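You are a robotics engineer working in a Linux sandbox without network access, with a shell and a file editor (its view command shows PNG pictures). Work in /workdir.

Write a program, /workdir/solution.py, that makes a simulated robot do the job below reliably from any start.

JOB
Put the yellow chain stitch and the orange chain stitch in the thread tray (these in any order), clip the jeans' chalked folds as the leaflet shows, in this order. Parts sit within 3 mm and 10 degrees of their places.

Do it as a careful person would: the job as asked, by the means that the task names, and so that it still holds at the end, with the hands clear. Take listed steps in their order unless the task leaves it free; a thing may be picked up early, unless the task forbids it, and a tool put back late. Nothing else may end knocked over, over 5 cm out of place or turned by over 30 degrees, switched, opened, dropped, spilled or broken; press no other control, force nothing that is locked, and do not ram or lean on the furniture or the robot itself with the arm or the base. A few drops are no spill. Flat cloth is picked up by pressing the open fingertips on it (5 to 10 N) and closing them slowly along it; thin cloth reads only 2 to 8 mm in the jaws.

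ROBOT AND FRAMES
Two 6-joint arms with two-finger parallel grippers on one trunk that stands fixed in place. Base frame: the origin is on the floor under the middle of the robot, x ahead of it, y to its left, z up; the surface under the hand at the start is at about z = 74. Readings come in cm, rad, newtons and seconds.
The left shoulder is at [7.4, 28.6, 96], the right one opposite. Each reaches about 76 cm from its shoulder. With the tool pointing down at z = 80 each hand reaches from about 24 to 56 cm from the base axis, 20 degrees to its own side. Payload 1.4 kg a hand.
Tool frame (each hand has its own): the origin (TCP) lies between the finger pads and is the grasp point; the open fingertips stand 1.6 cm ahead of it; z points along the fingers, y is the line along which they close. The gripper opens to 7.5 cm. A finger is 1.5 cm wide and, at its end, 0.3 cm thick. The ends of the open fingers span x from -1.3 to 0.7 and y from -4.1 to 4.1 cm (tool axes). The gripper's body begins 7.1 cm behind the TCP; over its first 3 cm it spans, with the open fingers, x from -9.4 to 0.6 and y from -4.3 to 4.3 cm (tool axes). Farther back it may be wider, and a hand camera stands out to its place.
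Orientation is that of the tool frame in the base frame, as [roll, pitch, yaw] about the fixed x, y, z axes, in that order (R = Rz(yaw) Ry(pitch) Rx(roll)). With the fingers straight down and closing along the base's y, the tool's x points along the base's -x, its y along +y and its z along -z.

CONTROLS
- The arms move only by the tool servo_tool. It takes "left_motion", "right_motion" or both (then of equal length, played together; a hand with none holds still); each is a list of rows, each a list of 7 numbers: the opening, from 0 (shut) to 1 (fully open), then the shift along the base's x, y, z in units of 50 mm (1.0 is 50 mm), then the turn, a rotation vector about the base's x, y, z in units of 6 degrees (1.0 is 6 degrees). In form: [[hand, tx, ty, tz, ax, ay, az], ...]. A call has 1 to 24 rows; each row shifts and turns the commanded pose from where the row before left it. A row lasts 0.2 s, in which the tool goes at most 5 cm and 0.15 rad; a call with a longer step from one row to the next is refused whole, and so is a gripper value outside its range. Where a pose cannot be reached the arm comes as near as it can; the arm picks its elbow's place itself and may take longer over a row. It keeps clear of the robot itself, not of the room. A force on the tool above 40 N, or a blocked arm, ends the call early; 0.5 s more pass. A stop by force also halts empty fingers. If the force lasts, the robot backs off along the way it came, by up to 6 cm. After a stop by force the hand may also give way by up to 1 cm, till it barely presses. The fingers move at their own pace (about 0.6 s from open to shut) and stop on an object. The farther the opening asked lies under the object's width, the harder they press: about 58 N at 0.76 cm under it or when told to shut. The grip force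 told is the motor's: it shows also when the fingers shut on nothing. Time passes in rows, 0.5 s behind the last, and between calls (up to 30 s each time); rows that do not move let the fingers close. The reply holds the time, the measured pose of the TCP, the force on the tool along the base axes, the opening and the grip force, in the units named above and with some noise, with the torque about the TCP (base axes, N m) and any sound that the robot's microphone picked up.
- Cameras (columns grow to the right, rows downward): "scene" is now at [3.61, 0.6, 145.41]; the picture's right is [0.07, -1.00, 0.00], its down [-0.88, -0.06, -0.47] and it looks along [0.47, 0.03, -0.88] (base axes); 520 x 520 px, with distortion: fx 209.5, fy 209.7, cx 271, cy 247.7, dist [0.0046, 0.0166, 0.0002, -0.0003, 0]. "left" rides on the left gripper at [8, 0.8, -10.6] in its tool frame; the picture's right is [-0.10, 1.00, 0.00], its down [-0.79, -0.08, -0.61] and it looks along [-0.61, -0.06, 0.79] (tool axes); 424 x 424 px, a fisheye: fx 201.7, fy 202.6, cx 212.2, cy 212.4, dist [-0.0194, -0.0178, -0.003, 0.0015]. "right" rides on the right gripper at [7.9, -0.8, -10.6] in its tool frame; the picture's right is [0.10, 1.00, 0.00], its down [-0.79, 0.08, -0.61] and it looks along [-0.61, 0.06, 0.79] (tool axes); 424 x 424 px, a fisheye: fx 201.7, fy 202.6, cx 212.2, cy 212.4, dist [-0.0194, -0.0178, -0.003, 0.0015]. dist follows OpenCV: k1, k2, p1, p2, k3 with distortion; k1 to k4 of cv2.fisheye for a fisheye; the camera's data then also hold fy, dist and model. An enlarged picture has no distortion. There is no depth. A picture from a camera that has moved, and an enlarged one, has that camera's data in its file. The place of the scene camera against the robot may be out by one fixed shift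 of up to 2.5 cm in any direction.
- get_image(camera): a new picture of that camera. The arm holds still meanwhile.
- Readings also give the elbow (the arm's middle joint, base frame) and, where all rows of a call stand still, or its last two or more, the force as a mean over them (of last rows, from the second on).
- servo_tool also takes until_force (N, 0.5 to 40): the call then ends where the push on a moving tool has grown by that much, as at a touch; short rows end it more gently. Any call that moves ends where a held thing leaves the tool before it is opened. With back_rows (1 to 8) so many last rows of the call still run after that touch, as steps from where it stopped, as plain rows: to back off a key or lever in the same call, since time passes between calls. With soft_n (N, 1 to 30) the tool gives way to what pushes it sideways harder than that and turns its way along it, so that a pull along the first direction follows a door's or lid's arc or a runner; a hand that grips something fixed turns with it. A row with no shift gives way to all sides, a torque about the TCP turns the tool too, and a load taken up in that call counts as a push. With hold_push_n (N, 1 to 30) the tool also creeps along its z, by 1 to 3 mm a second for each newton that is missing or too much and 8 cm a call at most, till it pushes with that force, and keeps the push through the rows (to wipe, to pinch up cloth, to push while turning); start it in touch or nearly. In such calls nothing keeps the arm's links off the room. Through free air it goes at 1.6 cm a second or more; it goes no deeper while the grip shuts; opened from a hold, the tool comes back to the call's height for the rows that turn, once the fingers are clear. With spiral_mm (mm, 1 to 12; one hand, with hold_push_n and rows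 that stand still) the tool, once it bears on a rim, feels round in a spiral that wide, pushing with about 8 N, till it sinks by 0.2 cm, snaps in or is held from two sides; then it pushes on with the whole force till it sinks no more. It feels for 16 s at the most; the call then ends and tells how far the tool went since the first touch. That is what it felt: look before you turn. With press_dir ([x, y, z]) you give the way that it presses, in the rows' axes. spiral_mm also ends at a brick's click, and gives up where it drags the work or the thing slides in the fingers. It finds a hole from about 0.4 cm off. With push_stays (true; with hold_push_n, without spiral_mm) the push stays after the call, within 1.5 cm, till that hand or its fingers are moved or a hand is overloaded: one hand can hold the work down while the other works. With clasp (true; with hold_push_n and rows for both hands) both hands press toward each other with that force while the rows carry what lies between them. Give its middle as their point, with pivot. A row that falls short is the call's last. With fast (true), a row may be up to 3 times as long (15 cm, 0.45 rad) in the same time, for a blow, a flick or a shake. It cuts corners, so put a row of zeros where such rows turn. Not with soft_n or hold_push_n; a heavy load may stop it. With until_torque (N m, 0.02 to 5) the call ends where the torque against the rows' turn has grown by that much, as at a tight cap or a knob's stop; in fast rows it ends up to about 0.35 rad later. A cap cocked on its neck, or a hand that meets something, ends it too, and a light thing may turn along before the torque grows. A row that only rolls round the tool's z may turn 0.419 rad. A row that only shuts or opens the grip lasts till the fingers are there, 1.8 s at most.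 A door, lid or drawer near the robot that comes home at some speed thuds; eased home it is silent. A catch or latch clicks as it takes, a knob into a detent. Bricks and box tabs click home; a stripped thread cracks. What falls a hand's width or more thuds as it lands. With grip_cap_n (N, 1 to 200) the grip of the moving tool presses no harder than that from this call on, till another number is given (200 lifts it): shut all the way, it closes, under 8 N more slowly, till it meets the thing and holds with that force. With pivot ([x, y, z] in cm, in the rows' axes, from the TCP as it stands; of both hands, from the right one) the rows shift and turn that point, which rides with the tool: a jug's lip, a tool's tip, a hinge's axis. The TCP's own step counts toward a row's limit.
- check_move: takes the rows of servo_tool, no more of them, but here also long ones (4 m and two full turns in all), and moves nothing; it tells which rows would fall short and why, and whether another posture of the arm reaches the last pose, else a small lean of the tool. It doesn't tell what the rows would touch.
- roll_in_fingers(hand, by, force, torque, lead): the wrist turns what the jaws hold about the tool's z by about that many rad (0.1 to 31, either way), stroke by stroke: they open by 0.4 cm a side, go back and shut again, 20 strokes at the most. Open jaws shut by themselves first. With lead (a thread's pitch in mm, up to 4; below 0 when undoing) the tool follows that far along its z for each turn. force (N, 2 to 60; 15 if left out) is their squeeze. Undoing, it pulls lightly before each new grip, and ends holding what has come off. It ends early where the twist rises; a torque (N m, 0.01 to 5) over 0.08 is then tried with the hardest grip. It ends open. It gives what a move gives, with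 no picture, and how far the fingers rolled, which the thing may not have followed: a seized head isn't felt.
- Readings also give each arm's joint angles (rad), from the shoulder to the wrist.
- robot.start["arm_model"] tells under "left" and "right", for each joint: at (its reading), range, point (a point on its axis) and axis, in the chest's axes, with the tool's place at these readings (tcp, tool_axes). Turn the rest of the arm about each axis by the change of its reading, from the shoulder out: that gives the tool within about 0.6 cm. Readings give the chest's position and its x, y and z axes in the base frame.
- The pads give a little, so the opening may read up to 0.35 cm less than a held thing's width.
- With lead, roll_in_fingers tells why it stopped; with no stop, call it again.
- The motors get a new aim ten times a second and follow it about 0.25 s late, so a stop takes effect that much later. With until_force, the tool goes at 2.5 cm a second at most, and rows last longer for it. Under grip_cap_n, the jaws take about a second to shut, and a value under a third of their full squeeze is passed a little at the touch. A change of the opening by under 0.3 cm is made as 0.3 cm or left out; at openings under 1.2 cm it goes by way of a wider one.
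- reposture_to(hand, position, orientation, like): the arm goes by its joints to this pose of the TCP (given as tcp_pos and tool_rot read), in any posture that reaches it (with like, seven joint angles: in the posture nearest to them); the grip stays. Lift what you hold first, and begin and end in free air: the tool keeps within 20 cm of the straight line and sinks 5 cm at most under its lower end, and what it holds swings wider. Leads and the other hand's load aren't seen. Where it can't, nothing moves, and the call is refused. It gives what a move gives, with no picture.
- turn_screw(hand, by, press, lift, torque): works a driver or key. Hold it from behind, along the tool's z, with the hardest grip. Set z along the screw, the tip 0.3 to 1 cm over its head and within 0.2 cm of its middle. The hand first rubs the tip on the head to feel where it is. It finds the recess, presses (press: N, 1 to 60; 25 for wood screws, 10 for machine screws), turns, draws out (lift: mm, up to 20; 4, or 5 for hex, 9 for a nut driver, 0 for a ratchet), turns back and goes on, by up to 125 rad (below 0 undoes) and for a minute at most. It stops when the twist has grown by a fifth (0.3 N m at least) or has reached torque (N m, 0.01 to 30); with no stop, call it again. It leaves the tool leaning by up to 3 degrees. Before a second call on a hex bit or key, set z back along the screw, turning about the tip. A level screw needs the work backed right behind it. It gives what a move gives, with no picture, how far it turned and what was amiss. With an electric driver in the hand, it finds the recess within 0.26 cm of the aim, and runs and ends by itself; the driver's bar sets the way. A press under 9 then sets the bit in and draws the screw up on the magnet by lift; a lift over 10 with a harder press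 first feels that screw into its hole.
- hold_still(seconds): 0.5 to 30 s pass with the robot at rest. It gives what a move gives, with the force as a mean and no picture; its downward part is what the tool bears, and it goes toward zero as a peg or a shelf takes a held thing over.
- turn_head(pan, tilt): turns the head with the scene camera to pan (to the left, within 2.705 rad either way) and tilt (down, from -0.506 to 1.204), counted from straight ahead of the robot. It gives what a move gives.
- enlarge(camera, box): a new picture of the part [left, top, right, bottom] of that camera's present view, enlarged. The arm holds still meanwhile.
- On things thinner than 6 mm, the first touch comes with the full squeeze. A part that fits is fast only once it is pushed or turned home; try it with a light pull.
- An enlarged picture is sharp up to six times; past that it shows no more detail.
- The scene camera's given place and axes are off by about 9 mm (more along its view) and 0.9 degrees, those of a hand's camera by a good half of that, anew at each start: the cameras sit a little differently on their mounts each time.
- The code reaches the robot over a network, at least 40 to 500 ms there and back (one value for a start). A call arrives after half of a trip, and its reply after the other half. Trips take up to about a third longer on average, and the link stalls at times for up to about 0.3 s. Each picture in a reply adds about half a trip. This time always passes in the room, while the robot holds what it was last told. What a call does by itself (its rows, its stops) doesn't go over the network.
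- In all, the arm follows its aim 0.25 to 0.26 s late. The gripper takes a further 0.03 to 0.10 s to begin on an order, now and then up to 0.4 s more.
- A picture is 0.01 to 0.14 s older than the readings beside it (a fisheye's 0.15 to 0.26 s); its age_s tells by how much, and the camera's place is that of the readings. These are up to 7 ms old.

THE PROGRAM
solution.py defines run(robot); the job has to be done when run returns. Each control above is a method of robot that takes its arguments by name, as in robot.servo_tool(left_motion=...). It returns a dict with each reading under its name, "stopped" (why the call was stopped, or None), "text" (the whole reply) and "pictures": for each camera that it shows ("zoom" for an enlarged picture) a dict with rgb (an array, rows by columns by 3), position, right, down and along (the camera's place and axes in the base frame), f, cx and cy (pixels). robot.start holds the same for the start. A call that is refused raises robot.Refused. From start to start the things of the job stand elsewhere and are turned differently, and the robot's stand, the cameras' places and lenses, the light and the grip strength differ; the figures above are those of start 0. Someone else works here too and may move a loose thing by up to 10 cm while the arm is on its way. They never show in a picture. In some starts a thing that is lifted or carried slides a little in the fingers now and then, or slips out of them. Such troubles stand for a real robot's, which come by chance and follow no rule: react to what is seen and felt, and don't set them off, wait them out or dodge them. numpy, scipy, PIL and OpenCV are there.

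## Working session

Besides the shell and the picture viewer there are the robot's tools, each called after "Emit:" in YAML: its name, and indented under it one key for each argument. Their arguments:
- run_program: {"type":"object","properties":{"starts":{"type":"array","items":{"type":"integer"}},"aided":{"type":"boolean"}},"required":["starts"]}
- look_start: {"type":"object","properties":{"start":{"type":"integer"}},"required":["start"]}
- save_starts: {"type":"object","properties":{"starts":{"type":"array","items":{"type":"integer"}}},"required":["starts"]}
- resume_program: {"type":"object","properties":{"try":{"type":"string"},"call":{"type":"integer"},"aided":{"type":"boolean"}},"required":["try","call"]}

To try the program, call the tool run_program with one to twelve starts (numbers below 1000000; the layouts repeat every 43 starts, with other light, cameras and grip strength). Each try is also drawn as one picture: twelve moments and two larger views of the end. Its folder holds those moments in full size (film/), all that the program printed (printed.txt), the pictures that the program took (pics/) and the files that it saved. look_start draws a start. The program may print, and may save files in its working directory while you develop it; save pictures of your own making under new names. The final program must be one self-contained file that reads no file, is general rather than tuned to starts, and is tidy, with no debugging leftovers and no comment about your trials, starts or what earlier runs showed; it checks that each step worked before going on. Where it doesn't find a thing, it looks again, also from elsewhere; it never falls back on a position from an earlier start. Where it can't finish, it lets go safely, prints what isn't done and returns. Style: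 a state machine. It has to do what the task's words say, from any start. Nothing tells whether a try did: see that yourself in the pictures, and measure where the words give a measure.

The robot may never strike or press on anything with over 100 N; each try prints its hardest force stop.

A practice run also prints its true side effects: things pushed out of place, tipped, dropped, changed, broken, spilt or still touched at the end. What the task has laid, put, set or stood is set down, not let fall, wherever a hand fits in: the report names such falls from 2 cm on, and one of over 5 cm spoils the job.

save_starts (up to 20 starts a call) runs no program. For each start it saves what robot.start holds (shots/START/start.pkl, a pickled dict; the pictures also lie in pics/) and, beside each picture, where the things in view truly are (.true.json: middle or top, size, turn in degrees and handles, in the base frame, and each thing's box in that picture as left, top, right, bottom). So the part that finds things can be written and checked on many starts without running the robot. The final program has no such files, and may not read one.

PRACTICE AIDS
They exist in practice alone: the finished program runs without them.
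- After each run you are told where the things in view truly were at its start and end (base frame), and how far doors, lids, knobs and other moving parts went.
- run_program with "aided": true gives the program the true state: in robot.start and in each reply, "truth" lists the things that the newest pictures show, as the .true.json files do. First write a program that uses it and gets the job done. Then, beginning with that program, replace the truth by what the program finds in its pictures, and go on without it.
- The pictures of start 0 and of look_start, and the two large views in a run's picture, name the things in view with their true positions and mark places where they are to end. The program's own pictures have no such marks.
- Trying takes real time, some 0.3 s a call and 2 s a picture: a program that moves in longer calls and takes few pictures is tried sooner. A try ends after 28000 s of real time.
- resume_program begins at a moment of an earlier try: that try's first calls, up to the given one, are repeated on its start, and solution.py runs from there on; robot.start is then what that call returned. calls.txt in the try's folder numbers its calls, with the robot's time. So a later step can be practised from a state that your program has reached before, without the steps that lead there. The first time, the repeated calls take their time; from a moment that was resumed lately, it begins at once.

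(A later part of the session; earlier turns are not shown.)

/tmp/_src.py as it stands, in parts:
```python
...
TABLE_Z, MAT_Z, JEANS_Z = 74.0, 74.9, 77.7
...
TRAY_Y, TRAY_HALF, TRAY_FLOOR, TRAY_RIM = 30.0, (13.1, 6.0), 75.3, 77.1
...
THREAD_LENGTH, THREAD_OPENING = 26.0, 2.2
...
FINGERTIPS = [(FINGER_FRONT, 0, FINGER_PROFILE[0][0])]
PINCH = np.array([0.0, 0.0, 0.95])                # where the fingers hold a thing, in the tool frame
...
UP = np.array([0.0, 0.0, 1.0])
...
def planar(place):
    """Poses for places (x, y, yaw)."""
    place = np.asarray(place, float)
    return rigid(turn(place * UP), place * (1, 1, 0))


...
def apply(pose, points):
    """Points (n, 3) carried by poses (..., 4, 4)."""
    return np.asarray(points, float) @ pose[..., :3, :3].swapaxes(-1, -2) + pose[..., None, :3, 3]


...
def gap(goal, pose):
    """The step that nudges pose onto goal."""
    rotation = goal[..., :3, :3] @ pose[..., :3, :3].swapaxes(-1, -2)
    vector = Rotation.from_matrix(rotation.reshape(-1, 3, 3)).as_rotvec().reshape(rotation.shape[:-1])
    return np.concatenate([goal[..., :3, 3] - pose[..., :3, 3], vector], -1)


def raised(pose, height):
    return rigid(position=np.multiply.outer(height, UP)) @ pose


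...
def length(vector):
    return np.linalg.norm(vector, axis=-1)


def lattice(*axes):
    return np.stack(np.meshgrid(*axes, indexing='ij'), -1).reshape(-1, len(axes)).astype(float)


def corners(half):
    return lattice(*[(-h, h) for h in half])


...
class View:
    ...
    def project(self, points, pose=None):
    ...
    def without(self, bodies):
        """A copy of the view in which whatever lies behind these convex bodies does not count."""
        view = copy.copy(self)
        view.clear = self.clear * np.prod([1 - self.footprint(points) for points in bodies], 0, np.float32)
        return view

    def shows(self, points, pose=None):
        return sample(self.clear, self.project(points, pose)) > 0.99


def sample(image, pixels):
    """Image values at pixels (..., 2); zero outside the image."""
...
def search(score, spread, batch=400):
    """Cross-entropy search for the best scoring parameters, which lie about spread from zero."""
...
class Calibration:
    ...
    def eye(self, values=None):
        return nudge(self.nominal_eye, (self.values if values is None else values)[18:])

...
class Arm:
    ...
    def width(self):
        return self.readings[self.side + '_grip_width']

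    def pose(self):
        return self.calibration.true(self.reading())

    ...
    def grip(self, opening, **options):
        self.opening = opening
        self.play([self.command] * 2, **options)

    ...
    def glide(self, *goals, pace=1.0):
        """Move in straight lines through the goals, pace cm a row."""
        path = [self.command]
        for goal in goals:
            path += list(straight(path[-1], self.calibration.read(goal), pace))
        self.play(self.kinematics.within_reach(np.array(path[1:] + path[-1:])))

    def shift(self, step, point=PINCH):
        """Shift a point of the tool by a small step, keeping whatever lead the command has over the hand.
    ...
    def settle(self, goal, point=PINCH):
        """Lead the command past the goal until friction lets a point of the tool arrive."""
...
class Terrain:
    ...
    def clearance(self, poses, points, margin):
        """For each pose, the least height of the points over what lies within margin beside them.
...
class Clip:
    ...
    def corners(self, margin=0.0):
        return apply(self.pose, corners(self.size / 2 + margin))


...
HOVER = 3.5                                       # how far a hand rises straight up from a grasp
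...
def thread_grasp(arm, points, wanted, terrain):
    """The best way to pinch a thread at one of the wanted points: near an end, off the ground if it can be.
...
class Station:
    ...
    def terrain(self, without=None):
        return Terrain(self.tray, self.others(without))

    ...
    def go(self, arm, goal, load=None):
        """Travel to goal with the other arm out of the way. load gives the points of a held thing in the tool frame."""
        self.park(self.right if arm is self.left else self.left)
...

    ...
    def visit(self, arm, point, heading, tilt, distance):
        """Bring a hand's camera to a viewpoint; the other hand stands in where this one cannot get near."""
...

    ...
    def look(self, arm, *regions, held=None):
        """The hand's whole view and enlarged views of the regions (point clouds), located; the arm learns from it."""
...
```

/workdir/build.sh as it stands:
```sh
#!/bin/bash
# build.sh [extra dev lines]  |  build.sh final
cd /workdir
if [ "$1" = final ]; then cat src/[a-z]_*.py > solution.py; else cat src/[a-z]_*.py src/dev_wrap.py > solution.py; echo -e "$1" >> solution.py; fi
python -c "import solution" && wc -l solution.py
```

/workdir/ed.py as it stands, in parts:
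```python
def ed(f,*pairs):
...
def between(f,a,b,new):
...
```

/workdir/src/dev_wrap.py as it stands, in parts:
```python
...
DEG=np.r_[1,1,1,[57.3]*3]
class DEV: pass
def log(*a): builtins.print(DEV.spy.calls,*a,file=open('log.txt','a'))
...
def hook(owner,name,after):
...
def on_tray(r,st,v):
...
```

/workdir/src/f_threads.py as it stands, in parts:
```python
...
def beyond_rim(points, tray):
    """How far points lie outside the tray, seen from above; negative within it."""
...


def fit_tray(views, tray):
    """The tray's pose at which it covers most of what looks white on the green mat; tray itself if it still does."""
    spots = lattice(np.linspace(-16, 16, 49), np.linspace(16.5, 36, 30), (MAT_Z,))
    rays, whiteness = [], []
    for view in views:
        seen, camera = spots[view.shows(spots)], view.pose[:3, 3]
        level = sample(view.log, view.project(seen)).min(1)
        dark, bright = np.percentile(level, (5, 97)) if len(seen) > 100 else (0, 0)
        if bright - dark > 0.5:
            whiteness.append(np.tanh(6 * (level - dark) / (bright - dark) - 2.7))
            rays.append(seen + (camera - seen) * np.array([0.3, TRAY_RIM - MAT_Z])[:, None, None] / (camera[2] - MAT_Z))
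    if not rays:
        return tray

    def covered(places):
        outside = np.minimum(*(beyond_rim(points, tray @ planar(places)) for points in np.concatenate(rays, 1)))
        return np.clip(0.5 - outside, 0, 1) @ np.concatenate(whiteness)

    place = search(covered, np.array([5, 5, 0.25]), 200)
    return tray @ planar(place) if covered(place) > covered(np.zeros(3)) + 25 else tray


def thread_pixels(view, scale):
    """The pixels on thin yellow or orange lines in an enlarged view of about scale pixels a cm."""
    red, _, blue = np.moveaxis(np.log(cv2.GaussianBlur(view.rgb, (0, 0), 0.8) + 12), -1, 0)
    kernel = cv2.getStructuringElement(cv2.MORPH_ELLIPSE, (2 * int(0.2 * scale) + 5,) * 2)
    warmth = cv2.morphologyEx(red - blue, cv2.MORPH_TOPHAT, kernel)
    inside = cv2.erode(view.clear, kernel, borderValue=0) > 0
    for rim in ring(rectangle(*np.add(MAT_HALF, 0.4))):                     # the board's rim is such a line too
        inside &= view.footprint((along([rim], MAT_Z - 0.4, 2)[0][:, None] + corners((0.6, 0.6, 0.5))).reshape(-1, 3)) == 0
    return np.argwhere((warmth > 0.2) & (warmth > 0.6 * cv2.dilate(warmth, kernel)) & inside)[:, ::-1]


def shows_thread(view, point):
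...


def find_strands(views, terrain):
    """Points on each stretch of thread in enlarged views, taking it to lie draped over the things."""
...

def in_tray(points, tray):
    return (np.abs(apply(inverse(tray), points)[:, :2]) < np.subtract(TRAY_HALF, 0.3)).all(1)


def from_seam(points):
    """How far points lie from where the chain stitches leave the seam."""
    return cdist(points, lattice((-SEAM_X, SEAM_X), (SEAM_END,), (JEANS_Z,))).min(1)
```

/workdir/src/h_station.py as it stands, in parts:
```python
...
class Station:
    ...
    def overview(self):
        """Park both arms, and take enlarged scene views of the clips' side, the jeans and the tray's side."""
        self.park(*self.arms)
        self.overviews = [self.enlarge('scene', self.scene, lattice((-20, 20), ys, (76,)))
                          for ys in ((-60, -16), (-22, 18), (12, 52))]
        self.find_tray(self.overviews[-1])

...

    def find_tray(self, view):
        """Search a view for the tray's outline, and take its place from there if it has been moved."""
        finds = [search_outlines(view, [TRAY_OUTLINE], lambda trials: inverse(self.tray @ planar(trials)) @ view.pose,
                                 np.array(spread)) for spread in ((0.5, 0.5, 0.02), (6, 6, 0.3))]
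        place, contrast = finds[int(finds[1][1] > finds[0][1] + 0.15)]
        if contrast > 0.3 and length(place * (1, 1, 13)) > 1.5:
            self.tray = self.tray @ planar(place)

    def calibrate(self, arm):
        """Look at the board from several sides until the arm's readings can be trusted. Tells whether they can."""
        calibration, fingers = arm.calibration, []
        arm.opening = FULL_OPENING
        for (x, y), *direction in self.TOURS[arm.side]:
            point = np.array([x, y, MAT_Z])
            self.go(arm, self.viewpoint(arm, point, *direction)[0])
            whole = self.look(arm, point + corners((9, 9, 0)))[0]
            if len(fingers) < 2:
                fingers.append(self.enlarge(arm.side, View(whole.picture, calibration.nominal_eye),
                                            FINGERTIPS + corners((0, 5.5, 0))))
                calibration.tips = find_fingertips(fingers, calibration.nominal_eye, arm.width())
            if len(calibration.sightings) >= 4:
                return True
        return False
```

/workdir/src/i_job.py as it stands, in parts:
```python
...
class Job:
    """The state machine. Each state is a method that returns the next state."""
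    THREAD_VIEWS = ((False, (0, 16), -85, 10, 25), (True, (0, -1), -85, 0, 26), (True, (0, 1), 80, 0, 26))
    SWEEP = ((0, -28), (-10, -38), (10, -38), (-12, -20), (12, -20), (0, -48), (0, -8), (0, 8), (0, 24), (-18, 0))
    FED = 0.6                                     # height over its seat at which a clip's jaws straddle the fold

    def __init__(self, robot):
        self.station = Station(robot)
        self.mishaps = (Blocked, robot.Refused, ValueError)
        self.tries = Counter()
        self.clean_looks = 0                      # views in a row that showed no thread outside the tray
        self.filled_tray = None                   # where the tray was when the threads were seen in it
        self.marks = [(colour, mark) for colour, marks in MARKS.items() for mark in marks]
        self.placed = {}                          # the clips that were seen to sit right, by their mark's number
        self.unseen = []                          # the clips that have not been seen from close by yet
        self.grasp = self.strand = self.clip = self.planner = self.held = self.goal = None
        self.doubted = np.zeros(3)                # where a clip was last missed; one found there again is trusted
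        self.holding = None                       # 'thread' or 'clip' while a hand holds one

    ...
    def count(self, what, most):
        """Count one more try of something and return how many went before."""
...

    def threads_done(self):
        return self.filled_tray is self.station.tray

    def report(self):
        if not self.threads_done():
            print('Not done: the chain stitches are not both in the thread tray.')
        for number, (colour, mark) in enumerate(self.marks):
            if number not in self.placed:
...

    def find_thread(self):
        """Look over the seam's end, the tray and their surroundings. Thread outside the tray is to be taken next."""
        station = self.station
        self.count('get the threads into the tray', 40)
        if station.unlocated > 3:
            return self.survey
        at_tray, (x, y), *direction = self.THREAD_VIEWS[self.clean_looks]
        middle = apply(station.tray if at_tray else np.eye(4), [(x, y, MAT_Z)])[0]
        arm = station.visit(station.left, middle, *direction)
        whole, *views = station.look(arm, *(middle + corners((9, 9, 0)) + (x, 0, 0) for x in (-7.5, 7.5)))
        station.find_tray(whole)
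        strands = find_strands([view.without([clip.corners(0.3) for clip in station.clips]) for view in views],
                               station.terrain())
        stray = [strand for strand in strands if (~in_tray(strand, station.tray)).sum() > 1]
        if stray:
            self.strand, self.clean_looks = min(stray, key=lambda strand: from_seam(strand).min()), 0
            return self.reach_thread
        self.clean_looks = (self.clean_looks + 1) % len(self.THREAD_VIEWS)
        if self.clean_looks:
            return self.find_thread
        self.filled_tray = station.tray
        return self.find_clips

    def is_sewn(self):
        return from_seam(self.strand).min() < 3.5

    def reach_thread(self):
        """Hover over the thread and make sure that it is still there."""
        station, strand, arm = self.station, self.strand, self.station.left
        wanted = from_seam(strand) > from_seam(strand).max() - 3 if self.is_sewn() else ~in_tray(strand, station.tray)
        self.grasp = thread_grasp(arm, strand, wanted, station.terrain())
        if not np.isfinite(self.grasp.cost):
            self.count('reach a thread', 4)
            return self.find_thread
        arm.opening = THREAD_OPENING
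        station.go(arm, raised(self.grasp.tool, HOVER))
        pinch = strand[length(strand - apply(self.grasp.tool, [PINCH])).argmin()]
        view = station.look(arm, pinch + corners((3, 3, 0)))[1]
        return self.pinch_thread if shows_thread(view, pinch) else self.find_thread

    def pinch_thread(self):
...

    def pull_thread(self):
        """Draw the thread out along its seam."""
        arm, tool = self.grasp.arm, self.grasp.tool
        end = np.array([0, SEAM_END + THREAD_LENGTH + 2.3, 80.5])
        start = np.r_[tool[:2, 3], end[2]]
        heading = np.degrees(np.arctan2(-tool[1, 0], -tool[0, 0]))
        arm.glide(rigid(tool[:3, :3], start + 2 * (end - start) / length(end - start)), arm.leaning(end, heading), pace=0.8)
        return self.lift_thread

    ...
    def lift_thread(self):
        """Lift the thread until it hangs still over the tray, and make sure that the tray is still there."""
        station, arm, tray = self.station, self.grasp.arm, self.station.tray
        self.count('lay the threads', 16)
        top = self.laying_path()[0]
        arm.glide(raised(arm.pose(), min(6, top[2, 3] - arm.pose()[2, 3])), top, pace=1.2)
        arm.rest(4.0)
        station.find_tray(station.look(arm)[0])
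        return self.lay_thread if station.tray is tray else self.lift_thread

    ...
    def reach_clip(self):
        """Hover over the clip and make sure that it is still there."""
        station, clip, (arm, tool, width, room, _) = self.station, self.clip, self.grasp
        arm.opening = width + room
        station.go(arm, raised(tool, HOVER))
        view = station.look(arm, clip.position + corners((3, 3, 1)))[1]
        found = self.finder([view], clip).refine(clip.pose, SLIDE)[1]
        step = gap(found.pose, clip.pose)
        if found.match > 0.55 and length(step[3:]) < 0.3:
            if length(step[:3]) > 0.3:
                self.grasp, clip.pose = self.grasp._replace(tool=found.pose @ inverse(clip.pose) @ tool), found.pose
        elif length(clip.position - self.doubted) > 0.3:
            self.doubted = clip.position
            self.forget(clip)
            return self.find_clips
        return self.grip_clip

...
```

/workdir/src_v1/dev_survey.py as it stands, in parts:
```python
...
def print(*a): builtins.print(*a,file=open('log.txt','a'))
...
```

```bash
cd /workdir && cat src/dev_wrap.py; echo ------; cat /tmp/x.py; echo ------; cat /tmp/thr.py; echo -----; cat t40.py; echo ----; cat ed.py; cat summ.py
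```

```text
# ================= development wrapper
import pickle,builtins,time,traceback
np.set_printoptions(precision=2,suppress=True,linewidth=220)
DEG=np.r_[1,1,1,[57.3]*3]
class DEV: pass
def log(*a): builtins.print(DEV.spy.calls,*a,file=open('log.txt','a'))
class Spy:
    def __init__(s,robot):
        s.r=robot;s.start=robot.start;s.Refused=robot.Refused;s.n=0;s.truth={};s.calls=0;s.t=0;s.seen={};s.note(robot.start)
    def note(s,r):
        if 'truth' in r:
            s.truth=r['truth']
            for t in r['truth']:
                if 'board' in t['name']: s.B=np.array(t['centre'])*(1,1,0)
    def __getattr__(s,name):
        def f(**k):
            r=getattr(s.r,name)(**k);s.calls+=1;s.t=r.get('time_s',s.t)
            for p in r.get('pictures',{}).values(): p['n']=s.n;s.n+=1
            s.note(r)
            extra=[l for l in r['text'].split('\n') if not l.startswith(('left_','right_','chest','head','time_s','left joints','right joints','stops so far'))]
            if name in('servo_tool','hold_still') and (extra or r['stopped']): log('   !!',r['stopped'],extra)
            return r
        return f
def true_clip(colour,p):
    if not DEV.spy.truth: return ''
    T=[t for t in DEV.spy.truth if colour in t['name'] and 'clip' in t['name']]
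    if not T: return ''
    t=min(T,key=lambda t:length(np.array(t['centre'])-DEV.spy.B-p))
    return 'TRUE %s yaw %.0f tilt %.0f'%(np.array(t['centre'])-DEV.spy.B,t['yaw'],t['tilt'])
def desc(c):
    R=c.pose;k='S%.0f/%.0f'%(np.degrees(np.arctan2(R[1,0],R[0,0])),np.degrees(np.arccos(min(R[2,2],1)))) if R[2,2]>.7 else 'L%.0f%s'%(np.degrees(np.arctan2(R[1,2],R[0,2])),'w' if abs(R[2,1])>.7 else 'n')
    return '%s %s %s m%.2f'%(c.colour,c.position,k,c.match)
def tdesc(T): return '%s h%.0f t%.0f'%(T[:3,3],np.degrees(np.arctan2(-T[1,0],-T[0,0])),np.degrees(np.arcsin(-T[2,0])))
def hook(owner,name,after):
    f=getattr(owner,name) if not isinstance(owner,dict) else owner[name]
    def g(*a,**k):
        r=f(*a,**k);after(r,*a,**k);return r
    if isinstance(owner,dict): owner[name]=g
    else: setattr(owner,name,g)
REC=[]
def record(views,**k):
    st=DEV.job.station
    REC.append(dict(call=DEV.spy.calls,n=[v.picture.get('n') for v in views],pose=views[0].pose,tray=st.tray,truth=DEV.spy.truth,B=getattr(DEV.spy,'B',None),state=DEV.state,clips=[(c.colour,c.pose) for c in st.clips],**k));pickle.dump(REC,open('log.pkl','wb'))
def on_look(views,st,arm,*regions,held=None):
    cal=arm.calibration
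    log('  look',arm.side,'pics',[v.picture['n'] for v in views],'OK' if not st.unlocated else 'FAILED','pred',gap(views[0].pose,DEV.guess)*DEG,'tries',DEV.fits)
    record(views,eye=cal.eye(),w=arm.width(),side=arm.side,read=arm.reading(),good=not st.unlocated,guess=DEV.guess,held=DEV.job.held,tool=arm.pose(),cal=(cal.values,cal.stand))
_locate=Station.locate
def locate(self,views,*a):
    DEV.guess=views[0].pose;DEV.fits=0;DEV.fix=_locate(self,views,*a);return DEV.fix
Station.locate=locate
def on_fit(r,*a): DEV.fits+=1
hook(globals(),'fit_lines',on_fit)
hook(Station,'look',on_look)
hook(Station,'look_past',lambda v,st,arm,p:record([v],bodies=arm.bodies(),held=DEV.job.held,tool=arm.pose(),colour=DEV.job.clip.colour,goal=DEV.job.goal))
hook(Station,'overview',lambda r,st:(log('  overview',[v.picture['n'] for v in st.overviews]),record(st.overviews)))
hook(Station,'find_board',lambda r,st,a:log('  board',r,'tries',getattr(DEV,'fits',0),getattr(DEV.spy,'B',None),'scene at',st.scene.pose[:3,3]))
def on_tray(r,st,v):
    if st.tray is not DEV.tray: log('  tray',(gap(st.tray,np.eye(4))*DEG)[[0,1,5]]);DEV.tray=st.tray
DEV.tray=None
hook(Station,'find_tray',on_tray)
hook(globals(),'find_strands',lambda S,V,t:log('  strands',*['n%d out%d %s..%s'%(len(s),(~in_tray(s,DEV.job.station.tray)).sum(),s.min(0).round(1),s.max(0).round(1)) for s in S]))
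hook(ClipFinder,'best',lambda c,f,p:DEV.state=='inspect_clips' and log('  best',len(f.views),c and desc(c),c and true_clip(c.colour,c.position)))
hook(Job,'add_missing',lambda r,j,*a:[log('  unseen',desc(c),true_clip(c.colour,c.position)) for c in j.unseen])
hook(globals(),'refit_held',lambda c,V,tool,clip,*a:log('  held',(inverse(tool)@c.pose)[:3,3],'change',(gap(c.pose,clip.pose)*DEG).round(2),desc(c),true_clip(c.colour,c.position)))
def on_refine(r,*a,**k): DEV.match=r[1].match;DEV.found=r[1]
hook(ClipFinder,'refine',on_refine)
def on_shift(r,arm,step,*a):
    if DEV.verbose: log('    shift',step,'->',arm.pose()[:3,3],'lead',arm.lead(),'F',arm.readings[arm.side+'_ft_force'],'w',arm.width())
hook(Arm,'shift',on_shift)
hook(Arm,'play',lambda r,arm,c,**k:DEV.leads and len(c)>3 and log('      play',len(c),tdesc(arm.pose()),'lead',arm.lead(),'slack %.1f'%arm.kinematics.slack(np.array(c)).min()))
DEV.leads=False
MOVES=[]
def on_move(r,arm,c=None,**k):
    MOVES.append(dict(call=DEV.spy.calls,side=arm.side,state=DEV.state,n=len(c) if hasattr(c,'__len__') else 0,tail=np.array(c[-6:]) if hasattr(c,'__len__') else None,command=arm.command,read=arm.reading(),true=arm.pose(),q=arm.readings[arm.side+'_joint angles'],F=arm.readings[arm.side+'_ft_force'],w=arm.width()))
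hook(Arm,'play',on_move);hook(Arm,'rest',on_move)
hook(Arm,'grip',lambda r,arm,o,**k:log('  grip',o,'->',arm.width(),tdesc(arm.pose())))
def on_state(name):
    f=getattr(Job,name)
    def g(self):
        DEV.state=name;t0=time.process_time();log(name,'t=%.0f'%DEV.spy.t)
        try: r=f(self)
        except Exception as e:
            log('  EXC',repr(e))
            if not isinstance(e,(Blocked,Stuck)): log(traceback.format_exc())
            raise
        if name=='reach_clip': log('  hover',desc(DEV.found),true_clip(self.clip.colour,self.clip.position))
        if name in('choose_clip','reach_thread') and self.grasp: log('  grasp',self.grasp.arm.side,tdesc(self.grasp.tool),'w',self.grasp.width,'cost %.1f'%self.grasp.cost,'cpu %.1f'%(time.process_time()-t0))
        if name=='carry_clip' and self.goal is not None: log('  goal',desc(Clip(self.clip.colour,self.goal)))
        if name=='check_clip': log('  CHECK',desc(DEV.found),'placed',len(self.placed),true_clip(self.clip.colour,self.clip.position))
        if DEV.stop(self,name): return None
        return r
    g.__name__=name;setattr(Job,name,g)
for _n in 'survey find_thread reach_thread pinch_thread pull_thread lift_thread lay_thread find_clips sweep inspect_clips choose_clip reach_clip grip_clip carry_clip back_off feed_clip set_clip release_clip check_clip final_check let_go recover give_up'.split(): on_state(_n)
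DEV.verbose=False;DEV.stop=lambda job,name:False;DEV.setup=lambda job:None
def run(robot):
    DEV.spy=Spy(robot);DEV.job=Job(DEV.spy);DEV.setup(DEV.job);DEV.job.run();pickle.dump(MOVES,open('moves.pkl','wb'));log('END t=%.0f cpu %.0f'%(DEV.spy.t,time.process_time()))
------
DEV.stop=lambda j,n:j.tries['get the threads into the tray']>14 or DEV.spy.calls>1200
DEV.verbose=True
import os
def setup(job):
    log('cwd',os.getcwd())
DEV.setup=setup
------
DEV.stop=lambda j,n:j.tries['get the threads into the tray']>25 or DEV.spy.calls>700 or len(j.placed)>=2 and not j.loose('red')[3:] and not DEV.pending and not any(c.position[1]>-22 for c in j.loose('red'))
DEV.verbose=False
def setup(job):
    rng=np.random.default_rng(int(abs(sum(DEV.spy.start['left_tcp_pos'])+sum(DEV.spy.start['right_tcp_pos']))*1000))
    DEV.rng=rng;DEV.pending={'tray','clip','crotch','t1','t2'}
    DEV.when={'t1':('pull_thread',rng.uniform(.3,1)),'t2':('lift_thread',rng.uniform(.2,1))};log('plan',DEV.when)
DEV.setup=setup
_play=Arm.play
def play(arm,c,**k):
    j=DEV.job
    for key,(state,share) in DEV.when.items():
        if key in DEV.pending and DEV.state==state and len(c)>8 and j.holding=='thread' and (key=='t1' or j.tries['lay the threads']>2):
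            DEV.pending.discard(key)
            n=max(2,int(len(c)*share));_play(arm,list(c[:n])+[c[n-1]])
            log('  DROP thread at',arm.pose()[:3,3])
            arm.opening=2.5;_play(arm,[arm.command]*8);arm.opening=0;_play(arm,[arm.command]*4);arm.rest()
            raise Blocked('injected')
    return _play(arm,c,**k)
Arm.play=play
def after_pinch(r,j):
    if 'tray' in DEV.pending:
        DEV.pending.discard('tray');j.station.tray=j.station.tray@planar(DEV.rng.uniform(-1,1,3)*(7,3,.2)+(0,3,0));log('  FAKE tray',j.station.tray[:3,3])
hook(Job,'pull_thread',after_pinch)
def after_choose(r,j):
    if 'clip' in DEV.pending and j.grasp and j.clip:
        DEV.pending.discard('clip');d=planar((DEV.rng.choice([-2.5,2.5,1.2]),DEV.rng.uniform(-3,0),0));j.clip.pose=d@j.clip.pose;j.grasp=j.grasp._replace(tool=d@j.grasp.tool);log('  FAKE clip',j.clip.position)
hook(Job,'choose_clip',after_choose)
_carry=Job.carry_clip
def carry_clip(j):
    if 'crotch' in DEV.pending:
        DEV.pending.discard('crotch');arm=j.grasp.arm;T=arm.pose();T[:3,3]=(DEV.rng.uniform(1.5,3),DEV.rng.uniform(-18,-14),84.5)
        j.station.go(arm,T,j.load());log('  DROP at',(arm.pose()@j.held)[:3,3])
        arm.grip(2.5);arm.rest();arm.grip(0);raise Blocked('injected')
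    return _carry(j)
Job.carry_clip=carry_clip
-----
from dl import *
import sys,collections
rng=np.random.default_rng(1);T0=planar((0,30,0));R=collections.defaultdict(list)
for run in sys.argv[1:]:
    LOG,views=load(run);n=0
    for e in LOG:
        if 'bodies' in e: continue
        if 'w' in e and e['state'] in('find_thread','lift_thread'): V=views(e)[:1];key=e['state']+str(n%8 if 0 else '')
        elif 'w' not in e and e['state']=='find_clips': V=views(e)[2:];key='scene'
        else: continue
        t0=time.process_time();same=fit_tray(V,T0);dt=time.process_time()-t0
        fake=T0@planar(rng.uniform(-1,1,3)*(7,7,.3));got=fit_tray(V,fake)
        err=(gap(got,T0)*[1,1,1,1,1,57.3])[[0,1,5]]
        R[key].append(np.r_[same is not T0,np.abs(err),dt])
        if same is not T0 or length(err*(1,1,.23))>1.0: print(run,e['call'],key,'same',same is T0,(gap(same,T0)*[1,1,1,1,1,57.3])[[0,1,5]],'fake',(gap(fake,T0)*[1,1,1,1,1,57.3])[[0,1,5]],'->',err)
for k,r in R.items(): print(k,len(r),'mean',np.mean(r,0),'median',np.median(r,0),'max',np.max(r,0))
----
def ed(f,*pairs):
    f='/workdir/src/'+f;s=open(f).read()
    for a,b in zip(pairs[::2],pairs[1::2]):
        assert s.count(a)==1,(s.count(a),a)
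        s=s.replace(a,b)
    open(f,'w').write(s)
def between(f,a,b,new):
    f='/workdir/src/'+f;s=open(f).read();assert s.count(a)==1,a
    i=s.index(a);j=s.index(b,i+1) if b else len(s)
    open(f,'w').write(s[:i]+new+s[j:])
import sys,re,glob
for d in sys.argv[1:]:
    L=[l for l in open(d+'/log.txt') if l[0].isdigit()]
    S=[l.split()[1] for l in L if re.match(r'\d+ [a-z_]+ t=',l)]
    n=lambda s:S.count(s)
    print(d,'thr',n('pinch_thread'),'/',n('find_thread'),'grips',n('grip_clip'),'checks',n('check_clip'),'finds',n('find_clips'),'sweep',n('sweep'),'surv',n('survey'),'letgo',n('let_go'),'rec',n('recover'),'FAILED',sum('FAILED' in l for l in L),'trays',sum(l.split()[1]=='tray' for l in L),L[-1].strip())
    for i,l in enumerate(L):
        if 'EXC' in l or ('hover' in l and 'find_clips' in L[i+1]) or (l.split()[1]=='tray' and int(l.split()[0])>20): print('    ',l.strip()[:130])
```

```bash
cd /workdir && cat > /tmp/e1.py <<'EOF'
from ed import *
between('f_threads.py','def fit_tray','def thread_pixels','''def fit_tray(views, tray):
    """The tray's pose at which it hides most of what is not green on the mat; tray itself if it still does."""
    spots = lattice(np.linspace(-16, 16, 49), np.linspace(16.5, 36, 30), (MAT_Z,))
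    heights = np.array([1.0, TRAY_RIM - MAT_Z])[:, None, None]
    rays, paleness = [], []
    for view in views:
        seen, camera = spots[view.shows(spots)], view.pose[:3, 3]
        level = sample(view.log, view.project(seen)) @ (6, -5, 0)
        green, white = np.percentile(level, (5, 97)) if len(seen) > 100 else (0, 0)
        if white - green > 0.8:
            paleness.append(np.tanh(6 * (level - green) / (white - green) - 3))
            rays.append(seen + (camera - seen) * heights / (camera[2] - MAT_Z))
    if not rays:
        return tray

    def covered(places):
        outside = np.minimum(*(beyond_rim(points, tray @ planar(places)) for points in np.concatenate(rays, 1)))
        return np.clip(0.5 - outside, 0, 1) @ np.concatenate(paleness)

    place = search(covered, np.array([5, 5, 0.25]), 200)
    return tray @ planar(place) if covered(place) > covered(np.zeros(3)) + 25 else tray


''')
between('h_station.py','    def find_tray','    def calibrate','')
ed('h_station.py','self.find_tray(self.overviews[-1])','self.tray = fit_tray(self.overviews[-1:], self.tray)')
EOF
python /tmp/e1.py && cat src/e_clips.py && cat dl.py && ls runs | tail -30
```

```text
# ---------------------------------------------------------------- finding clips

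STANDING = np.eye(3)
LYING = turn([(0, np.pi / 2, 0)])[0] @ turn([(0, 0, 0), (0, 0, np.pi / 2)])        # narrow or wide face up
TINTS = {'red': ((1.0, -1.5, 0.5), (70, 150, 220), (0.6, 0.28, 0.14)),             # see tinted()
         'green': ((-0.7, 1.0, -0.3), (90, 160, 250), (0.33, 0.2, 0.09))}
SLIDE = np.diag([0.25, 0.25, 0, 0, 0, 0.25])[[0, 1, 5]]                            # motions on level ground
ANY_WAY = np.diag([0.5, 0.5, 0.5, 0.25, 0.25, 0.25])
PLACES = lattice(np.arange(-26, 26, 0.4), np.arange(-62, 46, 0.4))                 # where a clip may be,
PLACES = PLACES[(PLACES[:, 0] < 19) | (PLACES[:, 1] < -24)]                        # short of the leaflet's drawings


class Clip:
    """A clip's colour and the pose of its middle: x along the slot, z from the jaws to the top."""

    def __init__(self, colour, pose, match=1.0):
        self.colour, self.size, self.pose, self.match = colour, CLIP_SIZE[colour], pose, match

    @property
    def position(self):
        return self.pose[:3, 3]

    def corners(self, margin=0.0):
        return apply(self.pose, corners(self.size / 2 + margin))


def at_rest(colour, rotations, places, terrain):
    """Poses of clips turned by rotations that rest on the ground at places (x, y)."""
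    height = terrain.height(terrain.ground, places) + np.abs(rotations[..., 2, :]) @ CLIP_SIZE[colour] / 2
    return rigid(rotations, np.stack(np.broadcast_arrays(places[..., 0], places[..., 1], height), -1))


def clip_surface(colour, spacing):
    """Points on a clip, their normals, and their areas: negative on the steel spring, zero on the slot."""
    size, points, normals, areas = CLIP_SIZE[colour], [], [], []
    counts = np.round(size / spacing).astype(int)
    for axis, side in itertools.product(range(3), (-1, 1)):
        face = lattice(*[[side / 2] if k == axis else (np.arange(n) + 0.5) / n - 0.5 for k, n in enumerate(counts)]) * size
        x, y, above_jaws = (face + (0, 0, size[2] / 2 - JAW_LENGTH[colour])).T
        plastic = np.where((np.abs(x) < 0.25) & (np.abs(above_jaws - 0.5) < 0.5), -1.0, 1.0)
        points.append(face)
        normals.append(np.tile(np.eye(3)[axis] * side, (len(face), 1)))
        slot = np.where(above_jaws > 0, 0, np.where(above_jaws > 0.3 - JAW_LENGTH[colour], 0.24, 0.36))      # half its width
        areas.append(plastic * (np.abs(y) >= slot) * size.prod() / size[axis] / len(face))
    return np.vstack(points), np.vstack(normals), np.concatenate(areas)


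def tinted(view, colour):
    """An image that is 1 on this colour, -1 elsewhere, and 0 where it is too dark to tell.

    Glare pales a colour, so the tint that is asked for sinks as the green channel's level rises.
    """
    weights, levels, thresholds = TINTS[colour]
    rgb = cv2.GaussianBlur(view.rgb, (0, 0), 0.9)
    tint = np.log(rgb + 3) @ weights / np.interp(rgb[..., 1], levels, thresholds)
    return np.float32(np.clip(2.5 * (tint - 1), -1, 1) * np.clip(rgb.max(2) / 12 - 1, 0, 1))


class ClipFinder:
    """Fits clips of one colour to located views. The pixels of the other known clips count for nothing."""

    def __init__(self, views, colour, terrain, others=()):
        self.views, self.colour, self.terrain = views, colour, terrain
        self.evidence = [tinted(view, colour) * view.clear * (tinted(view, other) <= 0)
                         for view in views for other in TINTS if other != colour]
        for clip in others:
            self.explain(clip)

    def explain(self, clip):
        if clip.colour == self.colour:
            for view, evidence in zip(self.views, self.evidence):
                if view.shows(clip.corners()).any():
                    view.paint(evidence, clip.corners(0.08), 0.0)

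    def scorer(self, spacing, near, solid=True):
        """A function that rates clip poses by the area of matching pixels that they cover, less the others.

        What the terrain hides of a clip at the pose near is left out, unless solid is false.
        """
        points, normals, areas = clip_surface(self.colour, spacing)
        layers = []
        for view, evidence in zip(self.views, self.evidence):
            hidden = self.terrain.hides(apply(near, points), view.pose[:3, 3]) if solid else False
            blur = np.clip(0.35 * spacing * view.pixels_per_cm(near[:3, 3]), 0.3, 8)
            layers.append((view, cv2.GaussianBlur(evidence, (0, 0), blur),
                           areas * ~np.bool_(hidden) * length(view.pose[:3, 3] - near[:3, 3]) ** 2))

        def score(poses, best_case=False):
            total = 0
            for view, evidence, weights in layers:
                cameras = inverse(poses) @ view.pose
                rays = cameras[..., None, :3, 3] - points
                values = sample(evidence, view.project(points, cameras))
                values = np.abs(values) * np.sign(weights) if best_case else values
                total = total + (values * np.maximum(dot(rays, normals), 0) / dot(rays, rays) ** 1.5) @ weights
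            return total
        return score

    def refine(self, pose, motions, solid=True):
        """The best pose that these motions (rows of six, as for nudge) reach from pose, and its score."""
        score = self.scorer(0.17, pose, solid)
        step = search(lambda trials: 20 * score(nudge(pose, trials @ motions)), np.ones(len(motions)), len(motions) * 30)
        pose = nudge(pose, step @ motions)
        return score(pose), Clip(self.colour, pose, score(pose) / max(score(pose, best_case=True), 1.5))

    def best(self, places):
        """The clip that fits best around the places (x, y), standing, lying or leaning. None if there is none."""
        ground = np.c_[places, self.terrain.height(self.terrain.ground, places)]
        votes = sum(np.maximum(*(sample(evidence, view.project(ground + UP * height)) for height in (0.6, 2.8)))
                    for view, evidence in zip(self.views, self.evidence))
        places = places[np.argsort(-votes)[:min(400, (votes > 0.5).sum())]]
        if not len(places):
            return None
        yaws = turn(np.radians(np.arange(0, 180, 22.5))[:, None] * UP)
        rough = self.scorer(0.5, rigid(position=(*np.median(places, 0), MAT_Z)), solid=False)
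        seeds = [at_rest(self.colour, yaws @ rotation, places[:, None], self.terrain).reshape(-1, 4, 4)
                 for rotation in (STANDING, LYING[0])]
        scores = [rough(poses) for poses in seeds]
        fits = []
        for poses, score in zip(seeds, scores):
            if score.max() >= 0.6 * np.max(scores):
                pose = poses[score.argmax()]
                flips = turn([(0, 0, 0), (0, 0, np.pi)][:1 if pose[2, 2] > 0.5 else 2])
                rolls = turn([(0, 0, 0), (0, 0, np.pi / 2)])
                for flip, roll in itertools.product(flips, rolls):
                    fits.append(self.refine(at_rest(self.colour, flip @ pose[:3, :3] @ roll, pose[:2, 3], self.terrain), SLIDE))
        if not fits:
            return None
        score, clip = max(fits, key=lambda fit: fit[0] * abs(fit[1].match))
        if clip.match < 0.85 and length(np.ptp([view.pose[:3, 3] for view in self.views], axis=0)) > 8:
            free_score, free = max((self.refine(fit.pose, ANY_WAY) for _, fit in fits),
                                   key=lambda fit: fit[0])
            if free.match > clip.match + 0.08 and free_score > score:
                clip = free
        return clip if clip.match > 0.45 else None

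    def all(self, places, most):
        clips = []
        while len(clips) < most and (clip := self.best(places)):
            clips.append(clip)
            self.explain(clip)
        return clips


def squared_up(held):
    """A clip's pose in the tool frame once the closing fingers have centred it and laid its faces flat."""
    normal = held[:3, np.abs(held[1, :3]).argmax()]
    return nudge(held, np.r_[0, -held[1, 3], 0, np.cross(normal * np.sign(normal[1]), (0, 1, 0))])


def refit_held(views, tool, clip, terrain, others):
    """Fit a held clip anew on what sticks out from the fingers. It can slide and swivel between their pads."""
    shaded = apply(tool, corners((0.9, 1.0, 0.9)) + (0, 0, 0.3))
    finder = ClipFinder([view.without([shaded]) for view in views], clip.colour, terrain, others)
    x, y, z = tool[:3, :3].T
    swivel = np.r_[np.cross(y, clip.position - apply(tool, [PINCH])[0]), y]
    motions = np.array([np.r_[x, 0, 0, 0], np.r_[z, 0, 0, 0], 0.3 * swivel])
    score, found = finder.refine(clip.pose, 0.2 * motions)
    if found.match < 0.75:
        wide_score, wide = finder.refine(clip.pose, 0.9 * motions)
        if wide_score > score + 0.5:
            return wide
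    return found
from dv import *
globals().update(src())
def load(run):
    P=runpics(run);LOG=pickle.load(open(run+'/log.pkl','rb'))
    def views(e):
        V=[View(loadpic(P[n]),e['pose']) for n in e['n']]
        if 'w' in e:
            for v in V: v.hide_hand(e['w'],e['eye'])
        return V
    return LOG,views
def ortho(v,x0,x1,y0,y1,z,res):
    X=lattice(np.arange(x1,x0,-res),np.arange(y1,y0,-res),(z,)).reshape(len(np.arange(x1,x0,-res)),-1,3)
    return np.clip(sample(v.rgb,v.project(X.reshape(-1,3))).reshape(X.shape)[...,::-1],0,255).astype(np.uint8).copy()
def pics(run,ns,out='m1.png',cols=4,scale=1):
    P=runpics(run);mont([P[n] for n in ns],out,cols,scale)
024_start43
024_start44
024_start52
024_start54
025_start12
025_start17
026_start12
026_start55
026_start56
026_start57
026_start58
026_start59
026_start60
026_start98
027_start43
027_start44
027_start45
027_start46
027_start47
027_start48
027_start49
027_start50
028_start86
028_start87
028_start88
028_start89
028_start90
028_start91
028_start92
028_start93
```

```bash
cd /workdir && cat > /tmp/e2.py <<'EOF'
from ed import *
between('f_threads.py','def in_tray','def from_seam','')
ed('i_job.py',
"""    THREAD_VIEWS = ((False, (0, 16), -85, 10, 25), (True, (0, -1), -85, 0, 26), (True, (0, 1), 80, 0, 26))
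""",
"""    THREAD_VIEWS = ((False, (0, 16), -85, 10, 25), (True, (0, -1), -85, 0, 26), (True, (0, 1), 80, 0, 26),
                    (False, (0, 42), -30, 10, 26), (False, (0, 1), -60, 10, 26), (True, (0, 0), -30, 10, 22))
    BOTH_THREADS = 170                            # two threads cover more strand cells than this, one fewer
""",
"""        self.clean_looks = 0                      # views in a row that showed no thread outside the tray
        self.filled_tray = None                   # where the tray was when the threads were seen in it
""",
"""        self.clean_looks = []                     # cells of thread in the tray, for each view with none outside it
        self.checked_tray = None                  # where the tray was when no thread was found outside it
""",
"""        self.doubted = np.zeros(3)                # where a clip was last missed; one found there again is trusted
""",
"""        self.doubted = np.zeros(3)                # where a thing was last missed from close by
""",
"""        return self.filled_tray is self.station.tray

    def report(self):
        if not self.threads_done():
            print('Not done: the chain stitches are not both in the thread tray.')
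""",
"""        return self.checked_tray is self.station.tray

    def both_in_tray(self):
        return max(self.clean_looks, default=0) > self.BOTH_THREADS

    def found_again(self, point):
        \"\"\"Note that a thing was missed from close by. Tells whether a new search had just found it at the same point.\"\"\"
        before, self.doubted = self.doubted, point
        return length(point - before) < 0.5

    def report(self):
        if not (self.threads_done() and self.both_in_tray()):
            print('Not done: the chain stitches were not both seen in the thread tray.')
""",
"""        elif length(clip.position - self.doubted) > 0.3:
            self.doubted = clip.position
""",
"""        elif not self.found_again(clip.position):
""",
"""        station.find_tray(station.look(arm)[0])
""",
"""        station.tray = fit_tray(station.look(arm), tray)
""")
between('i_job.py','    def find_thread(self)','    def pull_thread','''    def find_thread(self):
        """Look over the seam's end and the tray, and farther if a thread is missing. One outside the tray is taken next."""
        station = self.station
        self.count('get the threads into the tray', 50)
        if station.unlocated > 3:
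            return self.survey
        if self.checked_tray is not None:
            self.checked_tray, self.clean_looks = None, []
        at_tray, (x, y), *direction = self.THREAD_VIEWS[len(self.clean_looks)]
        middle = apply(station.tray if at_tray else np.eye(4), [(x, y, MAT_Z)])[0]
        arm = station.visit(station.left, middle, *direction)
        whole, *views = station.look(arm, *(middle + corners((9, 9, 0)) + (x, 0, 0) for x in (-7.5, 7.5)))
        if station.unlocated:
            return self.find_thread
        station.tray = fit_tray([whole], station.tray)
        strands = find_strands([view.without([clip.corners(0.3) for clip in station.clips]) for view in views],
                               station.terrain())
        stray = [strand for strand in strands if (beyond_rim(strand, station.tray) > 0.3).sum() > 2]
        if stray:
            self.strand, self.clean_looks = min(stray, key=lambda strand: from_seam(strand).min()), []
            return self.reach_thread
        self.clean_looks.append(sum(map(len, strands)))
        if len(self.clean_looks) < (3 if self.both_in_tray() else len(self.THREAD_VIEWS)):
            return self.find_thread
        self.checked_tray = station.tray
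        return self.find_clips

    def is_sewn(self):
        return from_seam(self.strand).min() < 3.5

    def reach_thread(self):
        """Hover over the thread's free end or stray part, clear of the tray's rim, and make sure that it is still there."""
        station, strand, arm = self.station, self.strand, self.station.left
        outside = beyond_rim(strand, station.tray)
        distance = -from_seam(strand) if self.is_sewn() else cdist(strand, strand[outside > 0.3]).min(1)
        distance += 100 * (np.abs(outside) < 1.8)
        self.grasp = thread_grasp(arm, strand, distance < distance.min() + 3, station.terrain())
        if not np.isfinite(self.grasp.cost):
            self.count('reach a thread', 4)
            return self.find_thread
        arm.opening = THREAD_OPENING
        station.go(arm, raised(self.grasp.tool, HOVER))
        pinch = strand[length(strand - apply(self.grasp.tool, [PINCH])).argmin()]
        view = station.look(arm, pinch + corners((3, 3, 0)))[1]
        return self.pinch_thread if shows_thread(view, pinch) or self.found_again(pinch) else self.find_thread

    def pinch_thread(self):
        """Close the fingers on the thread, and check by their width that they have caught nothing thicker."""
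        arm, tool = self.grasp.arm, self.grasp.tool
        arm.glide(tool, pace=0.7)
        arm.settle(tool)
        if self.station.terrain().clearance(tool, FINGERTIPS, 0) < 0.3:
            arm.shift(-0.6 * UP)                  # the fingertips must bear on the ground to get under a thread
        arm.grip(0, grip_cap_n=200)
        if arm.width() > 0.15:
            return self.let_go
        self.holding = 'thread'
        return self.pull_thread if self.is_sewn() else self.lift_thread

''')
ed('dev_wrap.py',"""def on_tray(r,st,v):
    if st.tray is not DEV.tray: log('  tray',(gap(st.tray,np.eye(4))*DEG)[[0,1,5]]);DEV.tray=st.tray
DEV.tray=None
hook(Station,'find_tray',on_tray)
""","""def on_tray(r,v,tray):
    if r is not tray: log('  tray',(gap(r,np.eye(4))*DEG)[[0,1,5]])
hook(globals(),'fit_tray',on_tray)
""","(~in_tray(s,DEV.job.station.tray)).sum()","(beyond_rim(s,DEV.job.station.tray)>.3).sum()")
EOF
python /tmp/e2.py && grep -h -A1 "pinch_thread t=" runs/02[4-8]*/log.txt | grep -c . ; for d in runs/0[12][0-9]*; do grep -A8 "pinch_thread t=" $d/log.txt 2>/dev/null | grep " grip 0 " ; done | awk '{print $5}' | sort | uniq -c
```

```text
263
    133 0.0
      2 0.23
```

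```bash
cd /workdir && python - <<'EOF'
from ed import *
ed('i_job.py',"""        if station.unlocated:
            return self.find_thread
""","","arm.width() > 0.15","arm.width() > 0.12")
EOF
cat >> /tmp/thr.py <<'EOF'
if int(abs(0))==0: pass
_both=Job.both_in_tray
Job.both_in_tray=lambda j:_both(j) and len(j.clean_looks)>=6
EOF
./build.sh "$(cat /tmp/thr.py)"
```

```text
1895 solution.py
```

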